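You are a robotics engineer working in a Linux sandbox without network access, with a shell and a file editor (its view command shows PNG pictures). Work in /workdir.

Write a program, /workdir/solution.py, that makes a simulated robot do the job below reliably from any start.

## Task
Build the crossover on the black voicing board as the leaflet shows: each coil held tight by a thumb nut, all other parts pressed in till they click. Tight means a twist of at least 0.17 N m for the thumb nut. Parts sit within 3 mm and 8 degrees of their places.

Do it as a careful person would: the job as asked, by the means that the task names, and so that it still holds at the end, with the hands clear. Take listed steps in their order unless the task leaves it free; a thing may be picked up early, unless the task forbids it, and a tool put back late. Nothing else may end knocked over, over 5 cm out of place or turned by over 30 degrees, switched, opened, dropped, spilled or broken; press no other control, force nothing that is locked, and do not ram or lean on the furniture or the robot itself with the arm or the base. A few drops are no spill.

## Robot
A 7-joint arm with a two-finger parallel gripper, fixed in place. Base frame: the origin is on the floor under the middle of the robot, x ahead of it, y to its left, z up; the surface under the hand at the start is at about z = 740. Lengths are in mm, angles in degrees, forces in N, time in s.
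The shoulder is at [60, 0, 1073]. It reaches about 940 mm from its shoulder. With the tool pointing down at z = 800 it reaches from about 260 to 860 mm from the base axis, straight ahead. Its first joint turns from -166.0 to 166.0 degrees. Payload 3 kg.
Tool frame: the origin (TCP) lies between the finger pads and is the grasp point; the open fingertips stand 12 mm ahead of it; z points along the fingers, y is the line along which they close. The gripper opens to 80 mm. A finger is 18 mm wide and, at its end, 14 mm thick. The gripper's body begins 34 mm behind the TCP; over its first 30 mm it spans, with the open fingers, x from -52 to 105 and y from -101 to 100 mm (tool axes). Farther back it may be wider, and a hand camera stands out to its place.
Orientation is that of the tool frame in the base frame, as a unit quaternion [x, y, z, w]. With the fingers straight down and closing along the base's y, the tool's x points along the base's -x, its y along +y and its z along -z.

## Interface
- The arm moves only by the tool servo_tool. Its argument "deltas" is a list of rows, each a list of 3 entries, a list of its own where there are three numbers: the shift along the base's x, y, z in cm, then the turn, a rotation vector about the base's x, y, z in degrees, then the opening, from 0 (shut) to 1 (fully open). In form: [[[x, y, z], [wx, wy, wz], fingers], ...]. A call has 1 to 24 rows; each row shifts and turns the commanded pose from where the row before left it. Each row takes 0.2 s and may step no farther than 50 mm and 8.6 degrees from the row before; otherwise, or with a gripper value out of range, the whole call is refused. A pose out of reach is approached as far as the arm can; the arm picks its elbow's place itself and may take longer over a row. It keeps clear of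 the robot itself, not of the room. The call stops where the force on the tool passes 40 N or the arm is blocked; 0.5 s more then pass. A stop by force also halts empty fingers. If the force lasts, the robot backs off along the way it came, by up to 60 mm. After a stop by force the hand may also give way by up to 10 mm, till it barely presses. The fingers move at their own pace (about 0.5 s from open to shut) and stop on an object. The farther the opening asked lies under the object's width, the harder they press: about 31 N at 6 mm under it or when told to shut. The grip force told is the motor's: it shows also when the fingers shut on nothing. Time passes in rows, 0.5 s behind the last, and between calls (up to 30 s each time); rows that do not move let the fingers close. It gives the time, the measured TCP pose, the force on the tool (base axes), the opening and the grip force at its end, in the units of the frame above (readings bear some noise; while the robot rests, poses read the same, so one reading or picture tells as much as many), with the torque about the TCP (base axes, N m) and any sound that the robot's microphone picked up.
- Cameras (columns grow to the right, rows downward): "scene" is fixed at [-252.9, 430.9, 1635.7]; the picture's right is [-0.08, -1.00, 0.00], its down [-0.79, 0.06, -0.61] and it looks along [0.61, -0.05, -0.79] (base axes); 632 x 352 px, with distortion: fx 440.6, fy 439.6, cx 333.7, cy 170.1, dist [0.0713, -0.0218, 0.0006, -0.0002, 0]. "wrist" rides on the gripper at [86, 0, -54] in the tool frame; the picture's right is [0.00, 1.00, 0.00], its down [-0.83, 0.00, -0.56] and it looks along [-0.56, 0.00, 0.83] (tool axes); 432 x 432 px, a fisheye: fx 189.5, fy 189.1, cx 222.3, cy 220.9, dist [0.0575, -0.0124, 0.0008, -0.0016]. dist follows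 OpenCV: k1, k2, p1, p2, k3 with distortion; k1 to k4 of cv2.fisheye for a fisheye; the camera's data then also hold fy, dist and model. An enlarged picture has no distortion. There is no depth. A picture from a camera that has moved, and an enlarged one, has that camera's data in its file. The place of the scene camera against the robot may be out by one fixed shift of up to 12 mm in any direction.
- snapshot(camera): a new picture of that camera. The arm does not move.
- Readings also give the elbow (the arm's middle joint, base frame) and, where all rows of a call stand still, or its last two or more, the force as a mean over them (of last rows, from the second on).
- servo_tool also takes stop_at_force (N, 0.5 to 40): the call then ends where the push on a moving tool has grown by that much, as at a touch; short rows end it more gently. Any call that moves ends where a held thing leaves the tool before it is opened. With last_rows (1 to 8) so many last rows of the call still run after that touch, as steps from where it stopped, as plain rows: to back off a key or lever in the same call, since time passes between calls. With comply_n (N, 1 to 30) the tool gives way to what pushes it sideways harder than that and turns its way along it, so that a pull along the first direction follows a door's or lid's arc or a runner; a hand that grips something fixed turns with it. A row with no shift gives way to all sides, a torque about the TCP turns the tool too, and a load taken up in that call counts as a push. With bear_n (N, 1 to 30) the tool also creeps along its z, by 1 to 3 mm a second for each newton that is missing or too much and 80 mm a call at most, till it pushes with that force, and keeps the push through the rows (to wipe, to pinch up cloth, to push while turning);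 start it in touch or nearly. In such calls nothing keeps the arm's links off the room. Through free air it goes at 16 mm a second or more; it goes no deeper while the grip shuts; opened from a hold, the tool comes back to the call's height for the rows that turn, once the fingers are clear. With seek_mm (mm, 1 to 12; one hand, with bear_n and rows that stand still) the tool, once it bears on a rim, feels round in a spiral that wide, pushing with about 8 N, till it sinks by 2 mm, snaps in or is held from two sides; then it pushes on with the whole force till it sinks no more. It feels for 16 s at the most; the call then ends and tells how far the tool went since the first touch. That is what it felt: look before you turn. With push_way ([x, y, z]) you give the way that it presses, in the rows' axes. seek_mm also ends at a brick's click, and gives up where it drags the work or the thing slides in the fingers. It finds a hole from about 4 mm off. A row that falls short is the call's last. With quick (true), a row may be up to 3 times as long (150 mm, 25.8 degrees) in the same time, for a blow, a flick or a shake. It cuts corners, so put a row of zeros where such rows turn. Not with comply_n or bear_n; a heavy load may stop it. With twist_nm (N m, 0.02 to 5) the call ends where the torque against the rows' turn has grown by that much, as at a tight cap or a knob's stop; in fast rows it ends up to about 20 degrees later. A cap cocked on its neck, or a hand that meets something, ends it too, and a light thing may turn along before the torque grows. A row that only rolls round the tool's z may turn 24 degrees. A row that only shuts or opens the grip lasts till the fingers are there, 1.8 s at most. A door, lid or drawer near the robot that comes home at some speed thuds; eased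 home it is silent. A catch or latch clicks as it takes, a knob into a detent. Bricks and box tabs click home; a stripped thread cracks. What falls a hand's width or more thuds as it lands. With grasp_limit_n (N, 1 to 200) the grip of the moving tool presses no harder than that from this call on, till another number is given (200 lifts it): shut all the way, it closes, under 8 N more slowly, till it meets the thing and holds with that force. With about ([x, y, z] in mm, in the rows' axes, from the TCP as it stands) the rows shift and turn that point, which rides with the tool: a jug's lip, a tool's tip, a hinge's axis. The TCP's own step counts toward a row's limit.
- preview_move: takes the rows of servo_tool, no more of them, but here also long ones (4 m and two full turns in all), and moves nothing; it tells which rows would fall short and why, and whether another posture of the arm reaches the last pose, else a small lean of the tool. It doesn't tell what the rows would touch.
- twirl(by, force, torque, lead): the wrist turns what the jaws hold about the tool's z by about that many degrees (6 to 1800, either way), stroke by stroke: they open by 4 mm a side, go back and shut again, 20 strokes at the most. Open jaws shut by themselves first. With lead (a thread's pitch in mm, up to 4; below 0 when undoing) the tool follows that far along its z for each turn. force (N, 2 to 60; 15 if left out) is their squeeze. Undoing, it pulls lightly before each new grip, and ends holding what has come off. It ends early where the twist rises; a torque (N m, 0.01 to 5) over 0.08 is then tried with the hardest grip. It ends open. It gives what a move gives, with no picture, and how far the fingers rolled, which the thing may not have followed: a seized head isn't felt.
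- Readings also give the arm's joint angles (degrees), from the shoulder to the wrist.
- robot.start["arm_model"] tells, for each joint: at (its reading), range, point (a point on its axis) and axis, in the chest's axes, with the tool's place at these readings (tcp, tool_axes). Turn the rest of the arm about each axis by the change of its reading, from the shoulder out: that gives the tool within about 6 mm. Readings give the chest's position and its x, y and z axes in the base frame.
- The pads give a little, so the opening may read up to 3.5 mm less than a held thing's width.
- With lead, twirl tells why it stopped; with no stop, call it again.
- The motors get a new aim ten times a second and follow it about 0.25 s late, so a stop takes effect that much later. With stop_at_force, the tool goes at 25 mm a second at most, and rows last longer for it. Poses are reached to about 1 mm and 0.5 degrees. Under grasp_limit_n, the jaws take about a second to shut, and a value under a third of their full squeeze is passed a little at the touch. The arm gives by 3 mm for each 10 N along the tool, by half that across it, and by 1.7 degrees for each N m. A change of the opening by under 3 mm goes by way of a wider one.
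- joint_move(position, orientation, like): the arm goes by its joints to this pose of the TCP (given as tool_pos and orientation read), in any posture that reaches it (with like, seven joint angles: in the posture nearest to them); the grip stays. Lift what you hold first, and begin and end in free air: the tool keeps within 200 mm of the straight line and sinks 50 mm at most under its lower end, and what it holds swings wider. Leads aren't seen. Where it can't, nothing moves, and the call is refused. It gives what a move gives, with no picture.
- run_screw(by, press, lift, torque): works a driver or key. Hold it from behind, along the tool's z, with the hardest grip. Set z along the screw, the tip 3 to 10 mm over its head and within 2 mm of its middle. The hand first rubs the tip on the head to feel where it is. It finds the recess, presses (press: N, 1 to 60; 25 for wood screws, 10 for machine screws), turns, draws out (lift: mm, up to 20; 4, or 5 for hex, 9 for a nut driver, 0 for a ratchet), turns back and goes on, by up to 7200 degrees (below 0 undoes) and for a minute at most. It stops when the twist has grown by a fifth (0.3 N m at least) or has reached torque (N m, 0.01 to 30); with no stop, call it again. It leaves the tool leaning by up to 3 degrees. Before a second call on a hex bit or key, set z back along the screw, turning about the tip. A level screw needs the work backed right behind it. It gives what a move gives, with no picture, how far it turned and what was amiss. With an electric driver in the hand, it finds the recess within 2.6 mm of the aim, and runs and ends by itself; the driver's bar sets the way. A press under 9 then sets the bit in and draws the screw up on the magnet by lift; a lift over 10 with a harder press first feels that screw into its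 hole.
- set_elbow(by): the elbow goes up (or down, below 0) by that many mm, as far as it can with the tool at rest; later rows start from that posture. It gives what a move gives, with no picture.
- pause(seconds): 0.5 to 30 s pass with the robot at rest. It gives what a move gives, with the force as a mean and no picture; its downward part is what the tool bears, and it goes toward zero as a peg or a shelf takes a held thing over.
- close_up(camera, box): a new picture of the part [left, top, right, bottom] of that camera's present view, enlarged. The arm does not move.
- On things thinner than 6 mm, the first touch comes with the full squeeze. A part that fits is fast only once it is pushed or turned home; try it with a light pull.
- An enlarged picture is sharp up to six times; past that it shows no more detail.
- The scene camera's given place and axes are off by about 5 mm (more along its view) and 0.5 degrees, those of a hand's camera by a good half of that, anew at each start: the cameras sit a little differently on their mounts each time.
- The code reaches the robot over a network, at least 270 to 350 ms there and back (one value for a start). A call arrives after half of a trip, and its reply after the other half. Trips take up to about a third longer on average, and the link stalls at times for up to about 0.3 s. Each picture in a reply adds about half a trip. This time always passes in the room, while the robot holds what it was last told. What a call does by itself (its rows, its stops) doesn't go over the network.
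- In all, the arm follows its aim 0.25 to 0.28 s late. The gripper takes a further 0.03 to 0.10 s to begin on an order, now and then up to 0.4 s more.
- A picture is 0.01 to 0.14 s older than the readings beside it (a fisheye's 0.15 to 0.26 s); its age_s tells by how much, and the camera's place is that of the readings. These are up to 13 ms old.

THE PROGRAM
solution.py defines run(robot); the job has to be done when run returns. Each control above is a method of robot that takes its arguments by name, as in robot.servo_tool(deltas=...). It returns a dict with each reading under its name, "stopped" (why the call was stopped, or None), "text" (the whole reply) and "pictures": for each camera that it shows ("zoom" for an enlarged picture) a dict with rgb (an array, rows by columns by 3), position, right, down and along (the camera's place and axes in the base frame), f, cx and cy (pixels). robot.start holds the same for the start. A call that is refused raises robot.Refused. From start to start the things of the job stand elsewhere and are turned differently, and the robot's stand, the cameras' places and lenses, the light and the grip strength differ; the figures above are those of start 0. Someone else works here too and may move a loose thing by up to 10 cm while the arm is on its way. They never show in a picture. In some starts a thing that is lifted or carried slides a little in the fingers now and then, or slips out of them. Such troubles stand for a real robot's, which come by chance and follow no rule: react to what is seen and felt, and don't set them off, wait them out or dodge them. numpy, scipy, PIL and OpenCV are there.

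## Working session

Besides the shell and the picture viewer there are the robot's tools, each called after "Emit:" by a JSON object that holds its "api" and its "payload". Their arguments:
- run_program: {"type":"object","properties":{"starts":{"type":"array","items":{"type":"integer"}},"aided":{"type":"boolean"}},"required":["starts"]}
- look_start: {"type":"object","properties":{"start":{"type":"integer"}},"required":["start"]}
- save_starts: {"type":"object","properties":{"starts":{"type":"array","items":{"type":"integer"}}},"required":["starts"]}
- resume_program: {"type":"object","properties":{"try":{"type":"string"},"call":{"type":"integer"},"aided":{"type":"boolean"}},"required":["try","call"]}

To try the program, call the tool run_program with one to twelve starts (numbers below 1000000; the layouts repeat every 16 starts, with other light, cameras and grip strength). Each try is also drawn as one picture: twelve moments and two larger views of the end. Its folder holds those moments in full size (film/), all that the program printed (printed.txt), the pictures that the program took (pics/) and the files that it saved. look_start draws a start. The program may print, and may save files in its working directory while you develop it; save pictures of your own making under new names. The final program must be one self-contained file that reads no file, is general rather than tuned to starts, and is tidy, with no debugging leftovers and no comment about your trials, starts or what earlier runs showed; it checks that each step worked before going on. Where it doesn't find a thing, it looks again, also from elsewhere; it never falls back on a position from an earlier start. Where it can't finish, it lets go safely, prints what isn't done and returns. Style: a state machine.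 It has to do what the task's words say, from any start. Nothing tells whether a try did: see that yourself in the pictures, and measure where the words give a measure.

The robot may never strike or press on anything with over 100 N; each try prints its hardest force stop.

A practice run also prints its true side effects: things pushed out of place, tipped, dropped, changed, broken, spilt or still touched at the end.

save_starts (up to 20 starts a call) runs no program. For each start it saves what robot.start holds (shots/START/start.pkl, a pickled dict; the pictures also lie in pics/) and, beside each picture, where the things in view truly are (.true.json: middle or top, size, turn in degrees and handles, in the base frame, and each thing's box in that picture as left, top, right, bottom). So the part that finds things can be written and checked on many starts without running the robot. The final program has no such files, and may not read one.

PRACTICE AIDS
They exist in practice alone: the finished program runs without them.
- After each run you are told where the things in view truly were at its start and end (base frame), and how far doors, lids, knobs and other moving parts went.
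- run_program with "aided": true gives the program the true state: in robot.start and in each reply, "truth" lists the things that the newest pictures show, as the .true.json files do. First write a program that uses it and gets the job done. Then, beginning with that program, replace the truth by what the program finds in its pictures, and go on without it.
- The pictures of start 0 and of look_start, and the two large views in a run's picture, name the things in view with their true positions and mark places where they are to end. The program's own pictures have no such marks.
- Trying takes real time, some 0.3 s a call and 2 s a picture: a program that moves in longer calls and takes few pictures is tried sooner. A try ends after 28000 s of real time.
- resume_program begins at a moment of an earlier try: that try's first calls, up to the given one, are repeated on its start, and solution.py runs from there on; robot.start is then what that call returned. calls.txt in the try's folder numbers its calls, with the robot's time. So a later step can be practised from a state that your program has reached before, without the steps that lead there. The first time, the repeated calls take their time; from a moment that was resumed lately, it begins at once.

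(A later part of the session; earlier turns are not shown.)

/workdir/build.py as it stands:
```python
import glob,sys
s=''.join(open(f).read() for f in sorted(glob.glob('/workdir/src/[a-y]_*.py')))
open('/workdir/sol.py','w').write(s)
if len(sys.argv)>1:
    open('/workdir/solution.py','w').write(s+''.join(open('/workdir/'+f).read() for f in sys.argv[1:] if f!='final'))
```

```bash
cd /workdir && cat src/i_job.py
```

```text
# ---------------------------------------------------------------- the job

TABLE_HEIGHT = 740
CALIBRATION = ((-80, 0, 10, 0), (80, 0, 10, 0), (0, -80, 15, 0), (80, -80, -10, 20),    # u, yaw, pitch, roll
               (-80, 0, -15, -20), (0, 85, 20, 0), (-80, 85, -5, 20), (80, 150, 0, -15))
SURVEY = ((-350, -95), (-350, 120), (-120, 120), (-120, -95), (120, -95), (120, 120), (340, 120), (340, -95))
SETBACKS = 16           # for one place, before the job is given up
UNSEEN = 22             # how far over the board's face a part that was not noticed may reach
PRESS = 16              # N
TIGHT = 0.26            # N m
THREAD, THREAD_PITCH = 6, 1.0
SNUG = 2.5              # the widest gap that may seem to be under a tight thumb nut


def outward(point):
    return heading(point - SHOULDER)


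def upright(point, yaw):
    return pose(position=point) @ turn(Z, yaw) @ DOWN


class Job:
    """A state machine: each state is a method that does one step and returns the next state."""

    def __init__(self, robot):
        self.robot, self.arm = robot, Arm(robot)
        self.eyes, self.todo, self.bench = Eyes(self.arm), leaflet_steps(), None
        self.part = self.planner = self.way = None      # the part being dealt with, and how
        self.grip = None                                # the tool's pose in the frame of the part that it holds
        self.astray = None                              # the kind of part that is being searched for
        self.dropped = set()                            # the kinds of parts that may have tumbled anywhere
        self.dismissed = []                             # matches that turned out to be no parts
        self.surveyed = self.clearing = self.fitting = self.tight = False
        self.setbacks = self.pushes = self.gap = 0

    def run(self):
        state = self.locate_board
        while state:
            try:
                state = state()
            except (Setback, self.robot.Refused, ValueError) as trouble:
                print(f"{state.__name__}: {trouble}")
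                self.setbacks += 1
                state = self.recover if self.setbacks <= SETBACKS else self.finish

    @property
    def slot(self):
        return self.todo[0]

    @property
    def wanted(self):
        return [kind for kind in KINDS if any(slot.kind is kind for slot in self.todo)]

    @property
    def clicked(self):
        return [part for part in self.bench.parts if part.slot and part.slot.clicks]

    @property
    def holding(self):
        return self.grip is not None and self.arm.width > 4

    # ---- moving and looking

    def cloud(self):
        """Points round the hand and what it holds, in the tool's frame."""
        held = [] if self.grip is None else [place(inverse(self.grip), self.part.kind.skin)]
        return np.vstack([HAND, fingers(1, max(self.arm.opening, self.arm.width) / 2)[::2], *held])

    def path(self, start, goal):
        return route(start, goal, self.bench.relief().widened(12).flooded(UNSEEN), self.cloud())

    def above(self, tool, clearance):
        """The pose over a tool pose at which the hand is clear of everything."""
        return raised(tool, max(self.bench.relief().widened(6).sinking(tool, self.cloud()), 0) + clearance)

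    def travel(self, goal):
        stopped = self.arm.follow(self.path(self.arm.pose, goal), step=22 if self.holding else 36, still=2)
        if stopped:
            raise Setback(stopped)

    def withdraw(self):
        """Takes the hand up and back into free air."""
        _, azimuth, _, twist, _, _ = posture(self.arm.pose)
        self.travel(posed(np.array([[430, azimuth, -70, np.clip(twist, -45, 135), 0, 0]]))[0])

    def limber_up(self):
        """Sees to it that the joints have room to all sides."""
        if self.arm.drift > (15 if self.setbacks else 35):
            self.withdraw()
            self.arm.unwind()

    def look(self, *asked):
        """Views of points; each is asked for as point, radius, distance, yaw and perhaps the hand's lean."""
        views = []
        for target, radius, *viewpoint in asked:
            self.limber_up()
            for tool in self.eyes.viewpoints(self.bench, target, *viewpoint)[:30:3]:
                if self.arm.reaches(self.path(self.arm.pose, tool)):
                    self.travel(tool)
                    views.append(self.eyes.zoom(target, radius))
                    break
        if not views:
            raise Setback("there is no way to look there")
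        return views

    def note(self, views, centre, radius):
        """Puts what some views show near a point in the place of what was known there."""
        def near(points, slack=0):
            return np.linalg.norm(points[..., :2] - centre[:2], axis=-1) < radius + slack

        def credible(part):
            doubted = any(part.overlaps(other) and part.score < other.score + 0.12 for other in self.dismissed)
            return part.score > (FAINT if part.kind is self.astray else LIKELY) and not doubted

        def gone(part):
            foot = self.bench.ground(part.frame[None, :3, 3])
            plain = near(foot[0]) and any(len(open_tiles(self.bench, view, foot)) for view in views)
            return any(map(part.overlaps, seen)) or (plain and not any(map(part.overlaps, glimpsed)))

        tiles = self.bench.tiles()
        glimpsed = scan(self.bench, views, tiles[near(tiles, 35)], self.wanted, self.dropped)
        seen = [part for part in glimpsed if near(part.frame[:3, 3], 15) and credible(part)]
        self.bench.parts = seen + [part for part in self.bench.parts if part.slot or not gone(part)]

    def dismiss(self):
        """Forgets the part in question, and distrusts what looks like it there if it was only poorly seen."""
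        self.bench.parts = [part for part in self.bench.parts if part is not self.part]
        if self.part.score < 0.3:
            self.dismissed.append(self.part)

    def legs_in_sight(self, yaw):
        """Looks at the part in question from around a direction, and turns its pose to where its legs show."""
        part, centre = self.part, self.part.frame[:3, 3]
        views = self.look(*((centre, 40, 170, yaw + side, -10) for side in (-50, 50)))
        frame = refine([Sight(view, centre, res=0.5) for view in views], part.kind, part.frame, (2, 2, 2, 5, 5, 5), legs=False)
        score, turned = find_legs(views, part.kind, frame)
        part.frame = turned if score > 0.2 else frame
        return score > 0.2

    def release(self, opening):
        self.arm.grip(opening)
        self.grip = None
        self.arm.follow([raised(self.arm.pose, 35)], step=9, still=1)

    # ---- states: getting to know the bench

    def locate_board(self):
        cameras = ["scene"]
        if self.setbacks:
            self.arm.follow([raised(self.arm.pose, 1120 - self.arm.height)])
            lookout = np.array([380, (-50, 50, 0)[self.setbacks % 3], 1120 - SHOULDER[2], 0, 0, 0])
            self.arm.follow(list(posed(np.linspace(posture(self.arm.pose), lookout, 8))), still=2)
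            cameras.append("wrist")
        views = [View(self.robot.snapshot(camera=camera)["pictures"][camera]) for camera in cameras]
        board, _ = max((find_board(view, (350, 0, TABLE_HEIGHT + BOARD[2]), (500, 800), range(0, 360, 3), 4) for view in views),
                       key=lambda found: found[1])
        self.bench = Bench(board)
        view, = self.look((board[:3, 3], 260, 420, heading(board[:3, 1]) + 80, 5))
        board, score = find_board(view, board[:3, 3], (70, 70), heading(board[:3, 0]) + span(-6, 6, 1), 2)
        if score < 0.3:
            raise Setback("the board is not where it seemed to be")
        self.bench = Bench(board)
        return self.calibrate

    def calibrate(self):
        board = self.bench.board
        views = self.look(*((place(board, (u, 25, 0)), 125, 240, heading(board[:3, 1]) + yaw, *lean) for u, yaw, *lean in CALIBRATION))
        board, mount, misfit = calibrate(views, board)
        if misfit > 0.4:
            raise Setback("the board's marks do not fit")
        self.bench, self.eyes.mount = Bench(board), mount
        return self.survey

    def survey(self):
        bench, yaw = self.bench, 50 * (self.setbacks % 3)
        views = self.look(*((point, 170, 380, outward(point) + yaw, 4) for point in place(bench.table, np.c_[SURVEY, [0] * 8])))
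        if not self.surveyed:
            self.eyes.balance(views, bench)
        if bench.leaflet is None:
            foot = place(bench.table, spread(60, 180, 0, 0) + 190 * Y)
            leaflet, score = find_leaflet([view for view in views if view.shows(foot).any()] or views, bench.table)
            bench.leaflet = leaflet if score > 0.4 else None
            bench.rebuild()
        self.note(views, bench.board[:3, 3], 1000)
        self.surveyed = True
        return self.choose

    def look_around(self):
        centre = self.bench.ground(self.part.frame[:3, 3])
        self.note(self.look(*((centre, 150, 320, outward(centre) + yaw) for yaw in (-40, 40))), centre, 125)
        return self.choose

    # ---- states: taking a part

    def choose(self):
        if self.arm.clicks < len(self.clicked):
            return self.press
        if not self.todo:
            return self.finish
        bench, kind = self.bench, self.slot.kind
        strays = [part for part in bench.loose() if bench.on_board(part) and part.score > LIKELY]
        self.part = max(strays or bench.loose(kind), key=lambda part: part.score, default=None)
        if self.part is None:
            raise Setback(f"no {kind.name} is in sight")
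        self.clearing = self.part.kind is not kind
        return self.inspect

    def inspect(self):
        bench, kind, centre = self.bench, self.part.kind, self.part.frame[:3, 3]
        views = self.look(*((centre, 80, 190, outward(centre) + yaw + 25 * (self.setbacks % 3)) for yaw in (-45, 45)))
        self.note(views, centre, 55)
        parts = [part for part in bench.loose(kind) if apart(part.frame, self.part.frame) < 30]
        self.part = max(parts, key=lambda part: part.score, default=self.part)
        for part in [self.part] + [other for other in bench.loose() if other is not self.part and other.gap(self.part) < 25]:
            if part is self.part or all(view.shows(part.frame[:3, 3], 30) for view in views):
                tumbled = part.kind in (*self.dropped, ROUND_CAPACITOR)
                part.score, part.frame = locate(views, part.kind, part.frame, bench.ground(part.frame[:3, 3]), tumbled)
        if self.part.score < 0.2 or not bench.allows(kind, self.part.frame):
            self.dismiss()
            raise Setback(f"the {kind.name} is not where it seemed to be")
        bench.parts = [self.part] + [part for part in bench.parts if part.slot or not part.overlaps(self.part)]
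        return self.find_legs if kind.pitch else self.plan

    def find_legs(self):
        """Tells which way a capacitor's legs point; one that stands and shows none has them in the tray's holes."""
        part, centre = self.part, self.part.frame[:3, 3]
        if abs(part.frame[2, 2]) > 0.95:
            if not (part.kind in self.dropped and self.legs_in_sight(outward(centre)) and part.frame[2, 2] < 0):
                along = (self.bench.board if part.kind.body.round else part.frame)[:3, 0]
                part.frame = pose(position=centre) @ turn(Z, heading(along))
            return self.plan
        for _ in range(3):
            top = part.frame[:3, 2]
            if not self.legs_in_sight(heading(top)):
                part.frame = part.frame @ turn(X, 180)
            elif top @ part.frame[:3, 2] > 0:
                return self.plan
        raise Setback(f"the legs of the {part.kind.name} are not to be seen")

    def plan(self):
        part = self.part
        seats = next(slot for slot in self.todo if slot.kind is part.kind).seats(self.bench.board)
        self.planner = Planner(self.bench, part)
        self.limber_up()
        direct = () if self.clearing else self.planner.ways(part.frame, seats)
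        for self.fitting, ways in ((True, direct), (False, self.planner.ways_aside(seats))):
            for self.way in islice(ways, 14):
                start, goal = part.frame @ self.way.grip, self.way.goal @ self.way.grip
                there, onward = self.path(self.arm.pose, start), self.path(raised(start, 40), raised(goal, 40))
                if not any(map(self.arm.balks_at, (start, goal))) and self.arm.reaches([*there[1::2], *onward[1::2], goal]):
                    return self.pick
        return self.make_room

    def make_room(self):
        others = [other for other in self.bench.loose() if other is not self.part and other.gap(self.part) < 60]
        self.setbacks += 1
        if not others or self.setbacks > SETBACKS:
            raise Setback(f"there is no way to take the {self.part.kind.name}")
        others.sort(key=self.part.gap)
        self.part, self.clearing = others[self.setbacks // 4 % len(others)], True
        return self.inspect

    def pick(self):
        arm, part, way = self.arm, self.part, self.way
        tool = part.frame @ way.grip
        arm.opening = opening = min(self.planner.opening(tool, way.width), WIDEST)
        over = self.above(tool, 10)
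        self.travel(over)
        arm.settle(over)
        if arm.feel(tool[2, 3] - arm.height, 6):
            raise Setback("the fingers met something")
        arm.settle(tool)
        off = inverse(arm.pose) @ tool
        arm.grip(0)
        if not (way.width if self.fitting else 2 * part.kind.body.half.min()) - 3.5 < arm.width < way.width + 2:
            self.dismiss()
            raise Setback(f"the fingers closed to {arm.width} mm on the {part.kind.name}")
        if arm.feel(12, 15):
            arm.grip(opening)
            self.dismiss()
            raise Setback(f"the {part.kind.name} does not come up freely")
        self.grip = way.grip @ inverse(nudged(np.eye(4), np.r_[off[:3, 3] * (1, 0, 1), rotvec(off) * Y]))
        self.bench.parts.remove(part)
        self.pushes = 0
        return self.carry if self.fitting else self.set_down

    # ---- states: fitting it

    def carry(self):
        arm, kind = self.arm, self.part.kind
        self.travel(self.above(self.way.goal @ self.grip, 16))
        if not self.holding:
            raise Setback(f"the {kind.name} has slipped out")
        expected = arm.pose @ inverse(self.grip)
        score, frame = in_hand(self.eyes.zoom(expected[:3, 3], 42), kind, expected)
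        grip = inverse(frame) @ arm.pose if score > 0.2 else self.grip
        tool, kept = self.way.goal @ grip, apart(grip, self.grip) < 2 and turned_by(grip, self.grip) < 3
        fits = kept or (np.isfinite(effort(tool[None])[0]) and self.planner.opening(raised(tool, 2), self.way.width))
        if abs(arm.width - self.way.width) > 4 or not fits:
            raise Setback(f"the {kind.name} has slid in the fingers and needs a new grip")
        self.grip = grip
        return self.insert

    def insert(self):
        arm, slot = self.arm, self.slot
        tool, clicks = self.way.goal @ self.grip, arm.clicks

        def height():
            return arm.height - tool[2, 3]

        def home():
            return arm.clicks > clicks if slot.clicks else height() < 3 + THREAD * (slot.kind is NUT)

        arm.settle(raised(tool, height()))
        if not arm.feel(slot.entry + 4 - height(), 4):
            arm.settle(raised(tool, height()))
            arm.feel(-height() - 1, 4, step=2)
        if slot.clicks and home():
            arm.bear(8)
        for force, seek in ((8, 4), (8, 4), (PRESS, 0)):
            if self.holding and not home():
                arm.bear(force, **({"seek_mm": seek + 2 * self.pushes} if seek else {}))
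        if not self.holding:
            raise Setback(f"the {slot.kind.name} has slipped out")
        if not home():
            self.pushes += 1
            if self.pushes > 2:
                raise Setback(f"the {slot.kind.name} does not go in")
            arm.follow([raised(arm.pose, slot.entry + 4)], step=4)
            return self.carry
        self.part.frame, self.part.slot, self.tight = self.way.goal, slot, False
        self.bench.parts.append(self.part)
        self.release(self.planner.opening(self.way.goal @ self.way.grip, self.way.width))
        return self.check

    def check(self):
        """Looks whether a part that gives no click sits on its seat."""
        if self.slot.clicks:
            return self.advance
        kind, seat = self.part.kind, self.part.frame
        highest = THREAD + 3 if kind is NUT else 3.5
        score, self.gap = height_over([self.eyes.zoom(seat[:3, 3], 42)], kind, seat)
        if score < LIKELY or self.gap > (SNUG if self.tight else highest):
            over = seat[:3, 3] + Z * (kind.body.half[2] + 4)
            views = self.look(*((over, 50, 190, outward(over) + yaw) for yaw in (-45, 45)))
            score, self.gap = height_over(views, kind, seat)
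        if score < LIKELY - 0.05 or self.gap > highest:
            self.bench.parts.remove(self.part)
            self.part.slot, self.astray = None, kind
            raise Setback(f"the {kind.name} is not on its seat")
        return self.tighten if kind is NUT and (self.gap > SNUG or not self.tight) else self.advance

    def tighten(self):
        arm, stud = self.arm, self.slot.seat(self.bench.board)[:3, 3] + 8 * Z
        arm.opening, height, stopped = 36, np.clip(self.gap - 1, 1, THREAD), None
        over = upright(stud + 26 * Z, outward(stud) + 45)
        self.limber_up()
        self.travel(over)
        arm.settle(over)
        if arm.feel(stud[2] + height - arm.height, 6):
            raise Setback("the fingers met something")
        if self.tight:
            self.tight = False
            arm.call("twirl", by=-240, force=30, lead=-THREAD_PITCH)
            raise Setback("the thumb nut bound before it met the coil")
        for _ in range(5):
            arm.settle(upright(stud + height * Z, heading(arm.pose[:3, 1]) - 90))
            stopped = arm.call("twirl", by=720, force=25, torque=TIGHT, lead=THREAD_PITCH)
            arm.opening, height = arm.width, max(height - 2 * THREAD_PITCH, 1)
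            if stopped:
                break
        self.tight = "torque asked for" in (stopped or "")
        if not self.tight:
            raise Setback("the thumb nut is not tight yet")
        self.release(36)
        return self.check

    def press(self):
        """Presses on the fitted parts with the fingertips, the latest first, till the one that came loose clicks again."""
        arm = self.arm
        for part in reversed(self.clicked):
            if arm.clicks < len(self.clicked):
                top = part.frame[:3, 3] + Z * (part.kind.body.half[2] + PAD[2])
                over = upright(top + 12 * Z, outward(top) + 45)
                arm.opening = 0
                self.limber_up()
                self.travel(over)
                arm.settle(over)
                if not arm.feel(-18, 4):
                    self.bench.parts.remove(part)
                    self.todo.insert(0, part.slot)
                    self.astray = part.kind
                    raise Setback(f"the {part.kind.name} is not to be felt at {part.slot.name}")
                arm.bear(PRESS)
                arm.follow([over], step=6)
        arm.clicks = len(self.clicked)
        return self.choose

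    def advance(self):
        print(f"{self.slot.name}: the {self.slot.kind.name} is in place")
        self.todo.pop(0)
        self.bench.parts = [part for part in self.bench.parts if part.slot or (part.kind in self.wanted and part.score > 0.2)]
        self.part, self.astray, self.dismissed, self.setbacks = None, None, [], 0
        return self.choose

    def set_down(self):
        arm, part, tool = self.arm, self.part, self.way.goal @ self.way.grip
        over = self.above(tool, 16)
        self.travel(over)
        if not self.holding:
            raise Setback(f"the {part.kind.name} has slipped out")
        arm.settle(over)
        if not arm.feel(tool[2, 3] - arm.height + 5, 3):
            arm.feel(tool[2, 3] - arm.height - 6, 3, step=1.5)
        if part.kind.pitch and self.way.goal[2, 2] > 0.95 and arm.height > tool[2, 3] + 3:
            arm.bear(6, seek_mm=4)
        part.frame = self.way.goal
        self.bench.parts.append(part)
        self.release(self.planner.opening(tool, self.way.width))
        self.setbacks += 1
        if self.setbacks > SETBACKS:
            raise Setback(f"the {part.kind.name} will not lie so that it can be fitted")
        return self.choose

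    # ---- states: trouble, and the end

    def recover(self):
        """Frees the hand, then goes to see what the trouble has left."""
        arm, part, lost = self.arm, self.part, self.grip is not None
        if not self.surveyed:
            return self.locate_board
        if lost or self.setbacks > 2:
            self.astray = part.kind if part else self.todo[0].kind if self.todo else None
        self.dropped |= {self.astray} - {None}
        if self.holding:
            arm.feel(15, 15)
            self.way.goal = part.frame
            return self.set_down
        self.release(36 if part and part.kind is NUT and part.slot else arm.width + 6 * (arm.opening == 0))
        if part and part.slot:
            return self.check
        return self.survey if lost or not part else self.look_around

    def finish(self):
        arm = self.arm
        with suppress(Setback, self.robot.Refused):
            if self.holding:
                arm.feel(TABLE_HEIGHT - arm.height, 3)
                self.release(arm.width + 10)
            if self.surveyed:
                self.withdraw()
        for slot in self.todo:
            print(f"not done: the {slot.kind.name} at {slot.name}")


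def run(robot):
    Job(robot).run()
```

```bash
cd /workdir && cat src/f_arm.py src/g_plan.py src/h_eyes.py
```

```text
# ---------------------------------------------------------------- the arm

SHOULDER = np.array([60, 0, 1073])
DOWN = turn(Y, 180)
WIDEST = 80
HAND = np.vstack([solid.skin(12) for solid in HAND_BODY] + [CAMERA_BODY, WRIST])


class Setback(Exception):
    """A step did not come out as it should have."""


def fingers(width, play):
    """Points round all that the fingers sweep as they close on a width from so much play on each side."""
    return np.vstack([Solid(2 * s.half + Y * (play - 1), s.centre).skin(4.5) for s in finger_solids(width + play + 1)])


def posture(tool):
    """Tool poses as radius, azimuth and height from the shoulder, then twist and lean against that azimuth."""
    x, y, z = np.moveaxis(tool[..., :3, 3] - SHOULDER, -1, 0)
    azimuth = np.degrees(np.arctan2(y, x))
    local = (turn(Z, -azimuth) @ tool)[..., :3, :3]
    lean = unit(np.cross(-Z, local[..., 2])) * angle(-Z, local[..., 2])[..., None]
    twist = wrap(heading((rotation(-lean) @ local)[..., 1]) - 90, -135)
    return np.stack([np.hypot(x, y), azimuth, z, twist, lean[..., 0], lean[..., 1]], -1)


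def posed(postures):
    local = pose(rotation(postures[:, [4, 5, 5]] * (1, 1, 0)), postures[:, [0, 0, 2]] * (1, 0, 1))
    return shift(*SHOULDER) @ turn(Z, postures[:, 1]) @ local @ turn(Z, postures[:, 3]) @ DOWN


def strain(tool):
    """How near the arm is to a limit at tool poses, with its elbow up: 0 at ease, over 1 out of reach."""
    x, z = tool[..., :3, 0], tool[..., :3, 2]
    flange = tool[..., :3, 3] - 207 * z - SHOULDER
    forearm = out = unit(flange * (1, 1, 0))
    for _ in range(2):
        side = unit(forearm + 0.6 * out - dot(forearm + 0.6 * out, z) * z)
        wrist = flange - 88 * side
        reach = np.linalg.norm(wrist, axis=-1, keepdims=True)
        dip = np.arccos(np.clip((47624 + reach ** 2) / (785.6 * reach), -1, 1)) + 0.21 - np.arcsin(wrist[..., 2:] / reach)
        forearm = out * np.cos(dip) - Z * np.sin(dip)
    bend = np.degrees(np.arctan2(dot(forearm, side), dot(forearm, z)))
    twist = wrap(np.degrees(np.arctan2(dot(np.cross(x, side), -z), dot(-x, side))), -135)
    roll = angle(side, out - dot(out, z) * z)[..., None]
    limits = ((reach - 648) / 60, (282 - reach) / 60, (4 - bend) / 30, (roll - 60) / 45, (twist - 150) / 50, (-60 - twist) / 50)
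    return reduce(np.maximum, limits, 0)[..., 0]


def route(start, goal, relief, cloud, headroom=16):
    """Poses that lead up from a start, round the robot's base over all that is in the way, and down to a goal."""
    ends, shares, options = posture(np.array([start, goal])), np.linspace(0, 1, 33), []
    for inward in (0, 70, 140, 220, -60):
        path = ends[0] + np.outer(shares, ends[1] - ends[0])
        path[:, 0] -= inward * np.sin(np.pi * shares)
        height = np.max(path[:, 2] + relief.sinking(posed(path), cloud)) + headroom
        path[:, 2] = np.linspace(*np.maximum(ends[:, 2], height), len(path))
        poses = posed(path[::4])
        options.append((path[:, 2].mean() + 0.15 * abs(inward) + 100 * np.maximum(strain(poses) - 0.8, 0).sum(), poses))
    poses = min(options, key=lambda option: option[0])[1]
    return [poses[0], *poses, poses[-1], goal]


def between(start, goal, step):
    """Evenly spaced poses after a start, up to a goal; a row of the arm each."""
    change = np.r_[goal[:3, 3] - start[:3, 3], rotvec(goal @ inverse(start))]
    count = int(max(apart(start, goal) / step, turned_by(start, goal) / 7.5)) + 1
    return list(nudged(start, np.outer(np.arange(1, count + 1) / count, change)))


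class Arm:
    """The robot's controls; every move starts from the measured pose."""

    def __init__(self, robot):
        self.robot, self.reading, self.opening = robot, robot.start, WIDEST
        self.clicks = 0         # parts heard to click in, less those heard to come loose
        self.balked = []        # poses that the arm did not get to

    @property
    def pose(self):
        return pose(Rotation.from_quat(self.reading["orientation"]).as_matrix(), self.reading["tool_pos"])

    @property
    def height(self):
        return self.reading["tool_pos"][2]

    @property
    def width(self):
        return self.reading["gripper_width"]

    @property
    def drift(self):
        """How far the upper arm has rolled, as it does bit by bit while the tool is steered."""
        return abs(self.reading["joint angles"][2])

    def ask(self, control, **arguments):
        reply = getattr(self.robot, control)(**arguments)
        heard = str(reply.get("heard"))
        self.clicks += heard.count("snap") - heard.count("pop")
        return reply

    def call(self, control, **arguments):
        """Returns why the call was stopped, if it was."""
        self.reading = self.ask(control, **arguments)
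        return self.reading["stopped"]

    def rows(self, poses):
        return [[((b[:3, 3] - a[:3, 3]) / 10).tolist(), rotvec(b @ inverse(a)).tolist(), self.opening / WIDEST]
                for a, b in zip([self.pose, *poses], poses)]

    def follow(self, corners, step=36, still=0, **options):
        """Goes straight from corner to corner; returns why it stopped early, if it did."""
        poses = [p for a, b in zip([self.pose, *corners], corners) for p in between(a, b, step)]
        rows = self.rows(poses + poses[-1:] * still)
        for first in range(0, len(rows), 24):
            if self.call("servo_tool", deltas=rows[first:first + 24], **options):
                return self.reading["stopped"]
            if "out of reach" in self.reading["text"] and apart(self.pose, poses[min(first + 23, len(poses) - 1)]) > 25:
                self.balk(corners[-1])
        return None

    def balk(self, goal):
        self.balked.append(goal)
        raise Setback("the hand did not get to its place")

    def balks_at(self, tool):
        return any(apart(tool, goal) < 100 and turned_by(tool, goal) < 20 for goal in self.balked)

    def reaches(self, corners):
        """Whether the arm could pass through these poses."""
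        try:
            return "would fall short" not in self.ask("preview_move", deltas=self.rows(corners))
        except self.robot.Refused:
            return False

    def unwind(self):
        """Takes the drift out of the joints, in free air and with the tool pointing down."""
        _, azimuth, _, twist, _, _ = posture(self.pose)
        _, shoulder, roll, elbow, _, wrist, _ = self.reading["joint angles"]
        like = [azimuth, shoulder * np.cos(np.radians(roll)), 0, elbow, 0, wrist, -twist]
        with suppress(self.robot.Refused):
            self.call("joint_move", position=self.reading["tool_pos"], orientation=self.reading["orientation"],
                      like=np.round(like, 1).tolist())

    def settle(self, goal):
        """Takes up what a move has left to go, as far as the arm's steps of 1 mm and half a degree allow."""
        for _ in range(4):
            error = np.r_[goal[:3, 3] - self.pose[:3, 3], rotvec(goal @ inverse(self.pose))]
            error[abs(error) < 0.6] = 0
            if not error.any():
                return
            if self.follow([nudged(self.pose, error)], step=4, still=1, stop_at_force=8):
                raise Setback("the hand met something")
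        if apart(self.pose, goal) > 2.5 or turned_by(self.pose, goal) > 2.5:
            self.balk(goal)

    def feel(self, rise, force, step=4):
        """Moves straight up or down until it meets a force; returns whether it did."""
        return bool(self.follow([raised(self.pose, rise)], step, stop_at_force=force))

    def grip(self, opening):
        self.opening = min(opening, WIDEST)
        self.call("servo_tool", deltas=self.rows([self.pose]))

    def bear(self, force, **options):
        """Presses straight down with a force."""
        return self.call("servo_tool", deltas=self.rows([self.pose] * 8), bear_n=force, push_way=[0, 0, -1], **options)


# ---------------------------------------------------------------- planning a grip

@dataclass
class Way:
    """A way to take a part to a goal: the tool's pose in the part's frame, and the width between the fingers."""
    grip: np.ndarray
    width: float
    goal: np.ndarray


def grips_across(kind, axis):
    """Tool poses that close along an axis of a part, the width there, and how poor a hold each one gives."""
    hold, ahead = kind.hold or kind.body, X if abs(axis[2]) > 0.5 else -Z
    across = pose(np.array([np.cross(axis, ahead), axis, ahead]).T)
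    spins, offsets = turn(Y, np.arange(0, 360, 7.5)), grid(span(-12, 12, 4), [0], span(-20, 0, 2))
    local = (spins[:, None] @ pose(position=offsets)).reshape(-1, 4, 4)
    face = spread(1.5, 27, 0, 27)
    near, far = hold.crossing(place(across, face), axis)
    width = np.max(far - near)
    pad = Solid((2 * PAD[0] - 2, 1, PAD[2] - PAD[1] - 3), Z * (PAD[1] + PAD[2] - 1) / 2)
    touched = face[far - near > width - 0.15]
    contact = np.concatenate([pad.holds(place(inverse(spin), touched) - offsets[:, None]).mean(1) for spin in spins])
    contact /= contact.max()
    faults = 3 * (1 - contact) + 4 * (contact < 0.3) + np.tile(np.sum((offsets / (6, 1, 10)) ** 2, 1), len(spins))
    good = (contact > 0.2) & (place(inverse(across @ local), kind.skin)[..., 2].min(1) > PALM + 4)
    if kind.pitch and abs(axis[2]) > 0.5:
        across, width, faults = shift(z=-LEG / 2) @ across, width + LEG, faults + 8
    return across @ local[good], np.full(good.sum(), round(width, 1)), faults[good]


def grips(kind, up):
    """All grips of a part that lies with a given direction up."""
    if not kind.body.round:
        sets = [grips_across(kind, side * axis) for axis in (X, Y, Z)[:2 if kind.pitch else 3] for side in (1, -1)]
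    else:
        tools, widths, faults = grips_across(kind, unit(np.cross(up, Z)) if abs(up[2]) < 0.98 else X)
        sets = [(turn(Z, roll) @ tools, widths, faults) for roll in range(0, 360, 15)]
        sets += [grips_across(kind, Z), grips_across(kind, -Z)]
    return [np.concatenate(column) for column in zip(*sets)]


def effort(tools):
    """What it costs the arm to be at tool poses and to lift from them; endless where it cannot."""
    lean, slant = angle(tools[..., :3, 2], -Z), abs(tools[..., 2, 1])
    costs, usable = np.full(lean.shape, np.inf), (lean < 68) & (slant < 0.3)
    load = np.maximum(strain(tools[usable]), strain(raised(tools[usable], 70)))
    costs[usable] = np.where(load < 1, 2 * load ** 2, np.inf)
    return costs + (lean / 25) ** 2 + (slant / 0.15) ** 2


class Room:
    """Tells where the hand fits, with some play between the fingers and the part and some margin to the rest."""

    def __init__(self, relief, play, margin):
        self.play, self.margin, self.near, self.far = play, margin, relief.widened(margin), relief.widened(3 * margin + 2)

    def fits(self, tools, widths):
        fit = np.zeros(len(tools), bool)
        for width in np.unique(widths):
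            fit[widths == width] = self.near.sinking(tools[widths == width], fingers(width, self.play)) < -1.6
        fit[fit] = self.far.sinking(tools[fit], HAND) < -1.5 - self.margin
        return fit


class Planner:
    """Finds ways to move one part among all the others."""

    def __init__(self, bench, part):
        self.bench, self.part, self.relief = bench, part, bench.relief(without=part)
        self.roomy, self.tight = Room(self.relief, 5, 3), Room(self.relief, 2.5, 1)
        self.grips, self.widths, self.faults = grips(part.kind, part.frame[2, :3])

    def crowding(self, tools, widths):
        costs = np.where(self.tight.fits(tools, widths), 2.0, np.inf)
        tight = np.flatnonzero(costs == 2)
        costs[tight[self.roomy.fits(tools[tight], widths[tight])]] = 0
        return costs

    def opening(self, tool, width):
        """How far the fingers may open at a pose, or None if they do not fit there."""
        rooms = [room for room in (self.roomy, self.tight) if room.fits(tool[None], np.array([width]))[0]]
        return width + 2 * rooms[0].play if rooms else None

    def ways(self, start, goals, skew=0):
        """Yields ways from a pose to any of some goals, the better ones first, each turned unlike those before.

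        With a skew the fingers close that far askew to the part, which will do to get it out of a tight place.
        """
        tools, widths = turn(start[2, :3], skew) @ self.grips, self.widths + 0.4 * abs(skew)
        picks = self.faults + effort(start @ tools)
        tools, widths, picks = (column[np.isfinite(picks) & (widths < WIDEST - 10)] for column in (tools, widths, picks))
        totals, crowded, given = np.array([picks + effort(goal @ tools) for goal in goals]), np.full(len(tools), np.nan), []
        order = np.argsort(totals, None)[:np.isfinite(totals).sum()]
        for batch in np.split(order, range(2000, len(order), 2000)):
            goal, grip = np.unravel_index(batch, totals.shape)
            fresh = np.unique(grip[np.isnan(crowded[grip])])
            crowded[fresh] = self.crowding(start @ tools[fresh], widths[fresh])
            goal, grip = goal[np.isfinite(crowded[grip])], grip[np.isfinite(crowded[grip])]
            ends = goals[goal] @ tools[grip]
            costs = totals[goal, grip] + crowded[grip] + self.crowding(ends, widths[grip])
            for i in np.argsort(costs)[:np.isfinite(costs).sum()]:
                if all(turned_by(tools[grip[i]], a) + turned_by(ends[i], b) > 25 for a, b in given):
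                    given.append((tools[grip[i]], ends[i]))
                    yield Way(tools[grip[i]], widths[grip[i]], goals[goal[i]])

    def free_spots(self):
        """A few places on the table or the tray with nothing near them, handy for the arm and near the part."""
        points = self.bench.ground(place(self.bench.board, grid(*(span(low + 60, high - 60, 10) for low, high in zip(*TABLE)), [0])))
        local = place(self.bench.back, points)
        rim = (local[:, None] + circle(12) * 40).reshape(-1, 3)
        level = (abs(self.relief.depth(rim)) < 1).reshape(len(local), -1).all(1) & (local[:, 2] < -1)
        costs = sum(self.relief.widened(margin).depth(local).clip(0, 20) * weight for margin, weight in ((48, 100), (70, 4)))
        costs = costs + abs(np.linalg.norm(points[:, :2] - SHOULDER[:2], axis=1) - 500) + 2000 * ~level
        costs = costs + 0.4 * np.linalg.norm(points - self.part.frame[:3, 3], axis=1)
        for _ in range(3):
            best = points[costs.argmin()]
            if costs.min() < 1000:
                yield best
            costs[np.linalg.norm(points - best, axis=1) < 90] = np.inf

    def ways_aside(self, seats):
        """Yields ways to put the part down elsewhere; first those that leave it ready to go to a seat."""
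        kind, now = self.part.kind, self.part.frame
        ups = [up for up in kind.rests if up[2] > -0.5 and not (kind.pitch and up[2] > 0.5)]
        if kind.body.round and abs(now[2, 2]) < 0.98:
            rolls = sorted(range(-90, 90, 15), key=abs)
            ups = [up for up in ups if up[2]] + [rotation(Z * roll) @ unit(now[2, :3] * (1, 1, 0)) for roll in rolls]
        elif not kind.body.round:
            ups += [-up for up in ups if not up[2]]
        spots, yaws, fallback = list(self.free_spots()), turn(Z, np.arange(0, 360, 30)), []
        for up, point in product(ups, spots):
            goals = resting(kind, yaws @ upended(up), point)
            ways = list(islice(self.ways(now, goals), 2))
            fallback += ways
            ready = [goal for goal in goals if ways and any(self.ways(goal, seats))]
            if ready:
                yield from islice(self.ways(now, np.array(ready)), 3)
        yield from fallback[:4]
        for skew, point in product((20, -20, 40, -40), spots[:1]):
            yield from islice(self.ways(now, resting(kind, yaws @ now, point), skew), 2)


# ---------------------------------------------------------------- looking

GAZE = rotation(Y * -24) @ Z        # the tool's direction in which the hand camera sees past the fingers


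class Eyes:
    """The hand camera: where to take it for a view, and its pictures with its errors taken out."""

    def __init__(self, arm):
        self.arm, self.lens = arm, Lens(arm.reading["pictures"]["wrist"])
        self.mount, self.cast = np.eye(4), np.zeros(3)

    def viewpoints(self, bench, target, distance, yaw, pitch=-6, roll=0):
        """Tool poses that view a point, those nearest to the one asked for first."""
        changes = grid(range(-180, 180, 15), range(-30, 21, 10), (0, 40, 100, 200))
        turns = (turn(Z, yaw + changes[:, 0]) @ DOWN @ turn(Y, pitch + changes[:, 1]) @ turn(X, roll))[:, :3, :3]
        eyes = target - (distance + changes[:, 2:]) * (turns @ GAZE)
        tools = pose(turns, eyes - turns @ CAMERA[:3, 3])
        load = strain(tools)
        costs = abs(changes) @ (1 / 40, 1 / 15, 1 / 50) + load ** 2 + 20 * bench.hides(target + 0 * eyes, eyes)
        clear = bench.relief().widened(20).sinking(tools, np.vstack([HAND, fingers(1, 39)[::3]])) < -25
        return [tools[i] for i in np.argsort(costs) if clear[i] and load[i] < 0.9]

    def zoom(self, target, radius):
        """An enlarged view of all within a radius of a point."""
        self.lens.pose = self.arm.pose @ CAMERA @ self.mount
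        half = np.clip(np.arctan(radius / np.linalg.norm(target - self.lens.pose[:3, 3])) * self.lens.focal[0], 36, 130)
        centre = np.clip(self.lens.project(target), half + 1, 431 - half)
        reply = self.arm.ask("close_up", camera="wrist", box=np.r_[centre - half, centre + half].tolist())
        return View(reply["pictures"]["zoom"], self.mount, self.cast, self.arm.pose, self.arm.width)

    def balance(self, views, bench):
        """Takes the colour cast out of these views and all later ones, by the grey of the table."""
        points = bench.tiles()
        points = points[points[:, 2] < bench.table[2, 3] + 1]
        cast = np.median(np.vstack([sample(view.image, view.project(points[view.shows(points)])) for view in views]), 0) * (0, 1, 1)
        self.cast += cast
        for view in views:
            view.image -= cast


def open_tiles(bench, view, tiles):
    """Those tiles that a view shows, clear of the fingers and not wholly hidden."""
    corners, eye = tiles[:, None] + spread(20, 20, 20, 0), view.pose[:3, 3]
    return tiles[view.shows(tiles, 8) & ~bench.hides(corners + 12 * Z, eye).all(1) & ~view.behind_fingers(corners).any(1)]


def scan(bench, views, tiles, kinds, dropped):
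    """The loose parts that some views show on some tiles; dropped kinds may lie any way up, and on the board too."""
    found = []
    for view in views:
        shown = open_tiles(bench, view, tiles)
        if len(shown):
            sight, beside = Sight(view, shown.mean(0)), shown[shown[:, 2] < bench.board[2, 3] - 1]
            for kind in kinds:
                turns = rest_turns(kind, kind.rests if kind in (*dropped, ROUND_CAPACITOR) else [Z])
                found += [Part(kind, frame, score)
                          for score, frame in spot(sight, kind, turns, shown if kind in dropped else beside, FAINT)
                          if not bench.hides(frame[None, :3, 3], view.pose[:3, 3])[0]]
    parts = []
    for part in sorted(found, key=lambda part: -part.score):
        if bench.allows(part.kind, part.frame) and not any(part.overlaps(other) for other in parts):
            parts.append(part)
    return parts


def in_hand(view, kind, frame):
    """The rating and the pose of a held part that should be at a pose but may have slid between the pads."""
    sight, across = Sight(view, frame[:3, 3], 0.5, held=True), view.tool[:3, 1]
    along = unit(np.cross(across, np.cross(frame[:3, 3] - view.pose[:3, 3], across)))
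    offsets = spread(0.5, 14, 0.5) @ np.array([np.cross(across, along), across])

    def best(start, turns, depths):
        steps = grid(turns, depths)
        frames = nudged(start, np.c_[steps[:, 1:] * along, steps[:, :1] * across])
        moved = np.linalg.norm((frames[:, None, :3, 3] + offsets - frame[:3, 3]) / (20, 20, 100), axis=-1)
        scores = sight.scores(kind, frames, offsets) / (1 + moved + turned_by(frames, frame)[:, None] / 120)
        index, offset = np.unravel_index(scores.argmax(), scores.shape)
        return scores.max(), pose(position=offsets[offset]) @ frames[index]

    kept = sight.scores(kind, frame[None], offsets[np.linalg.norm(offsets, axis=1) < 0.8]).max()
    score, slid = best(best(frame, span(-40, 40, 4), span(-12, 12, 2))[1], span(-3, 3, 1), span(-2, 2, 0.5))
    return (score, slid) if score > 1.15 * kept + 0.03 else (kept, frame)


def height_over(views, kind, seat):
    """The rating of a part that stands on or over a seat, and how far above the seat it is."""
    heights = span(-2, 16, 0.5)
    frames, offsets = pose(position=np.outer(heights, Z)) @ seat, spread(0.5, 1, 1, 0)
    scores = np.mean([Sight(view, seat[:3, 3], 0.5, held=True).scores(kind, frames, offsets, legs=False)
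                      for view in views], 0).max(1)
    return scores.max(), heights[scores.argmax()]
```

```bash
cd /workdir && python3 build.py shim.py drops.py && grep -c "INDUCED" solution.py && python3 -c "import ast;ast.parse(open('solution.py').read())" && rm -rf tmp/src_029 && cp -r src tmp/src_029
```

```text
3
```

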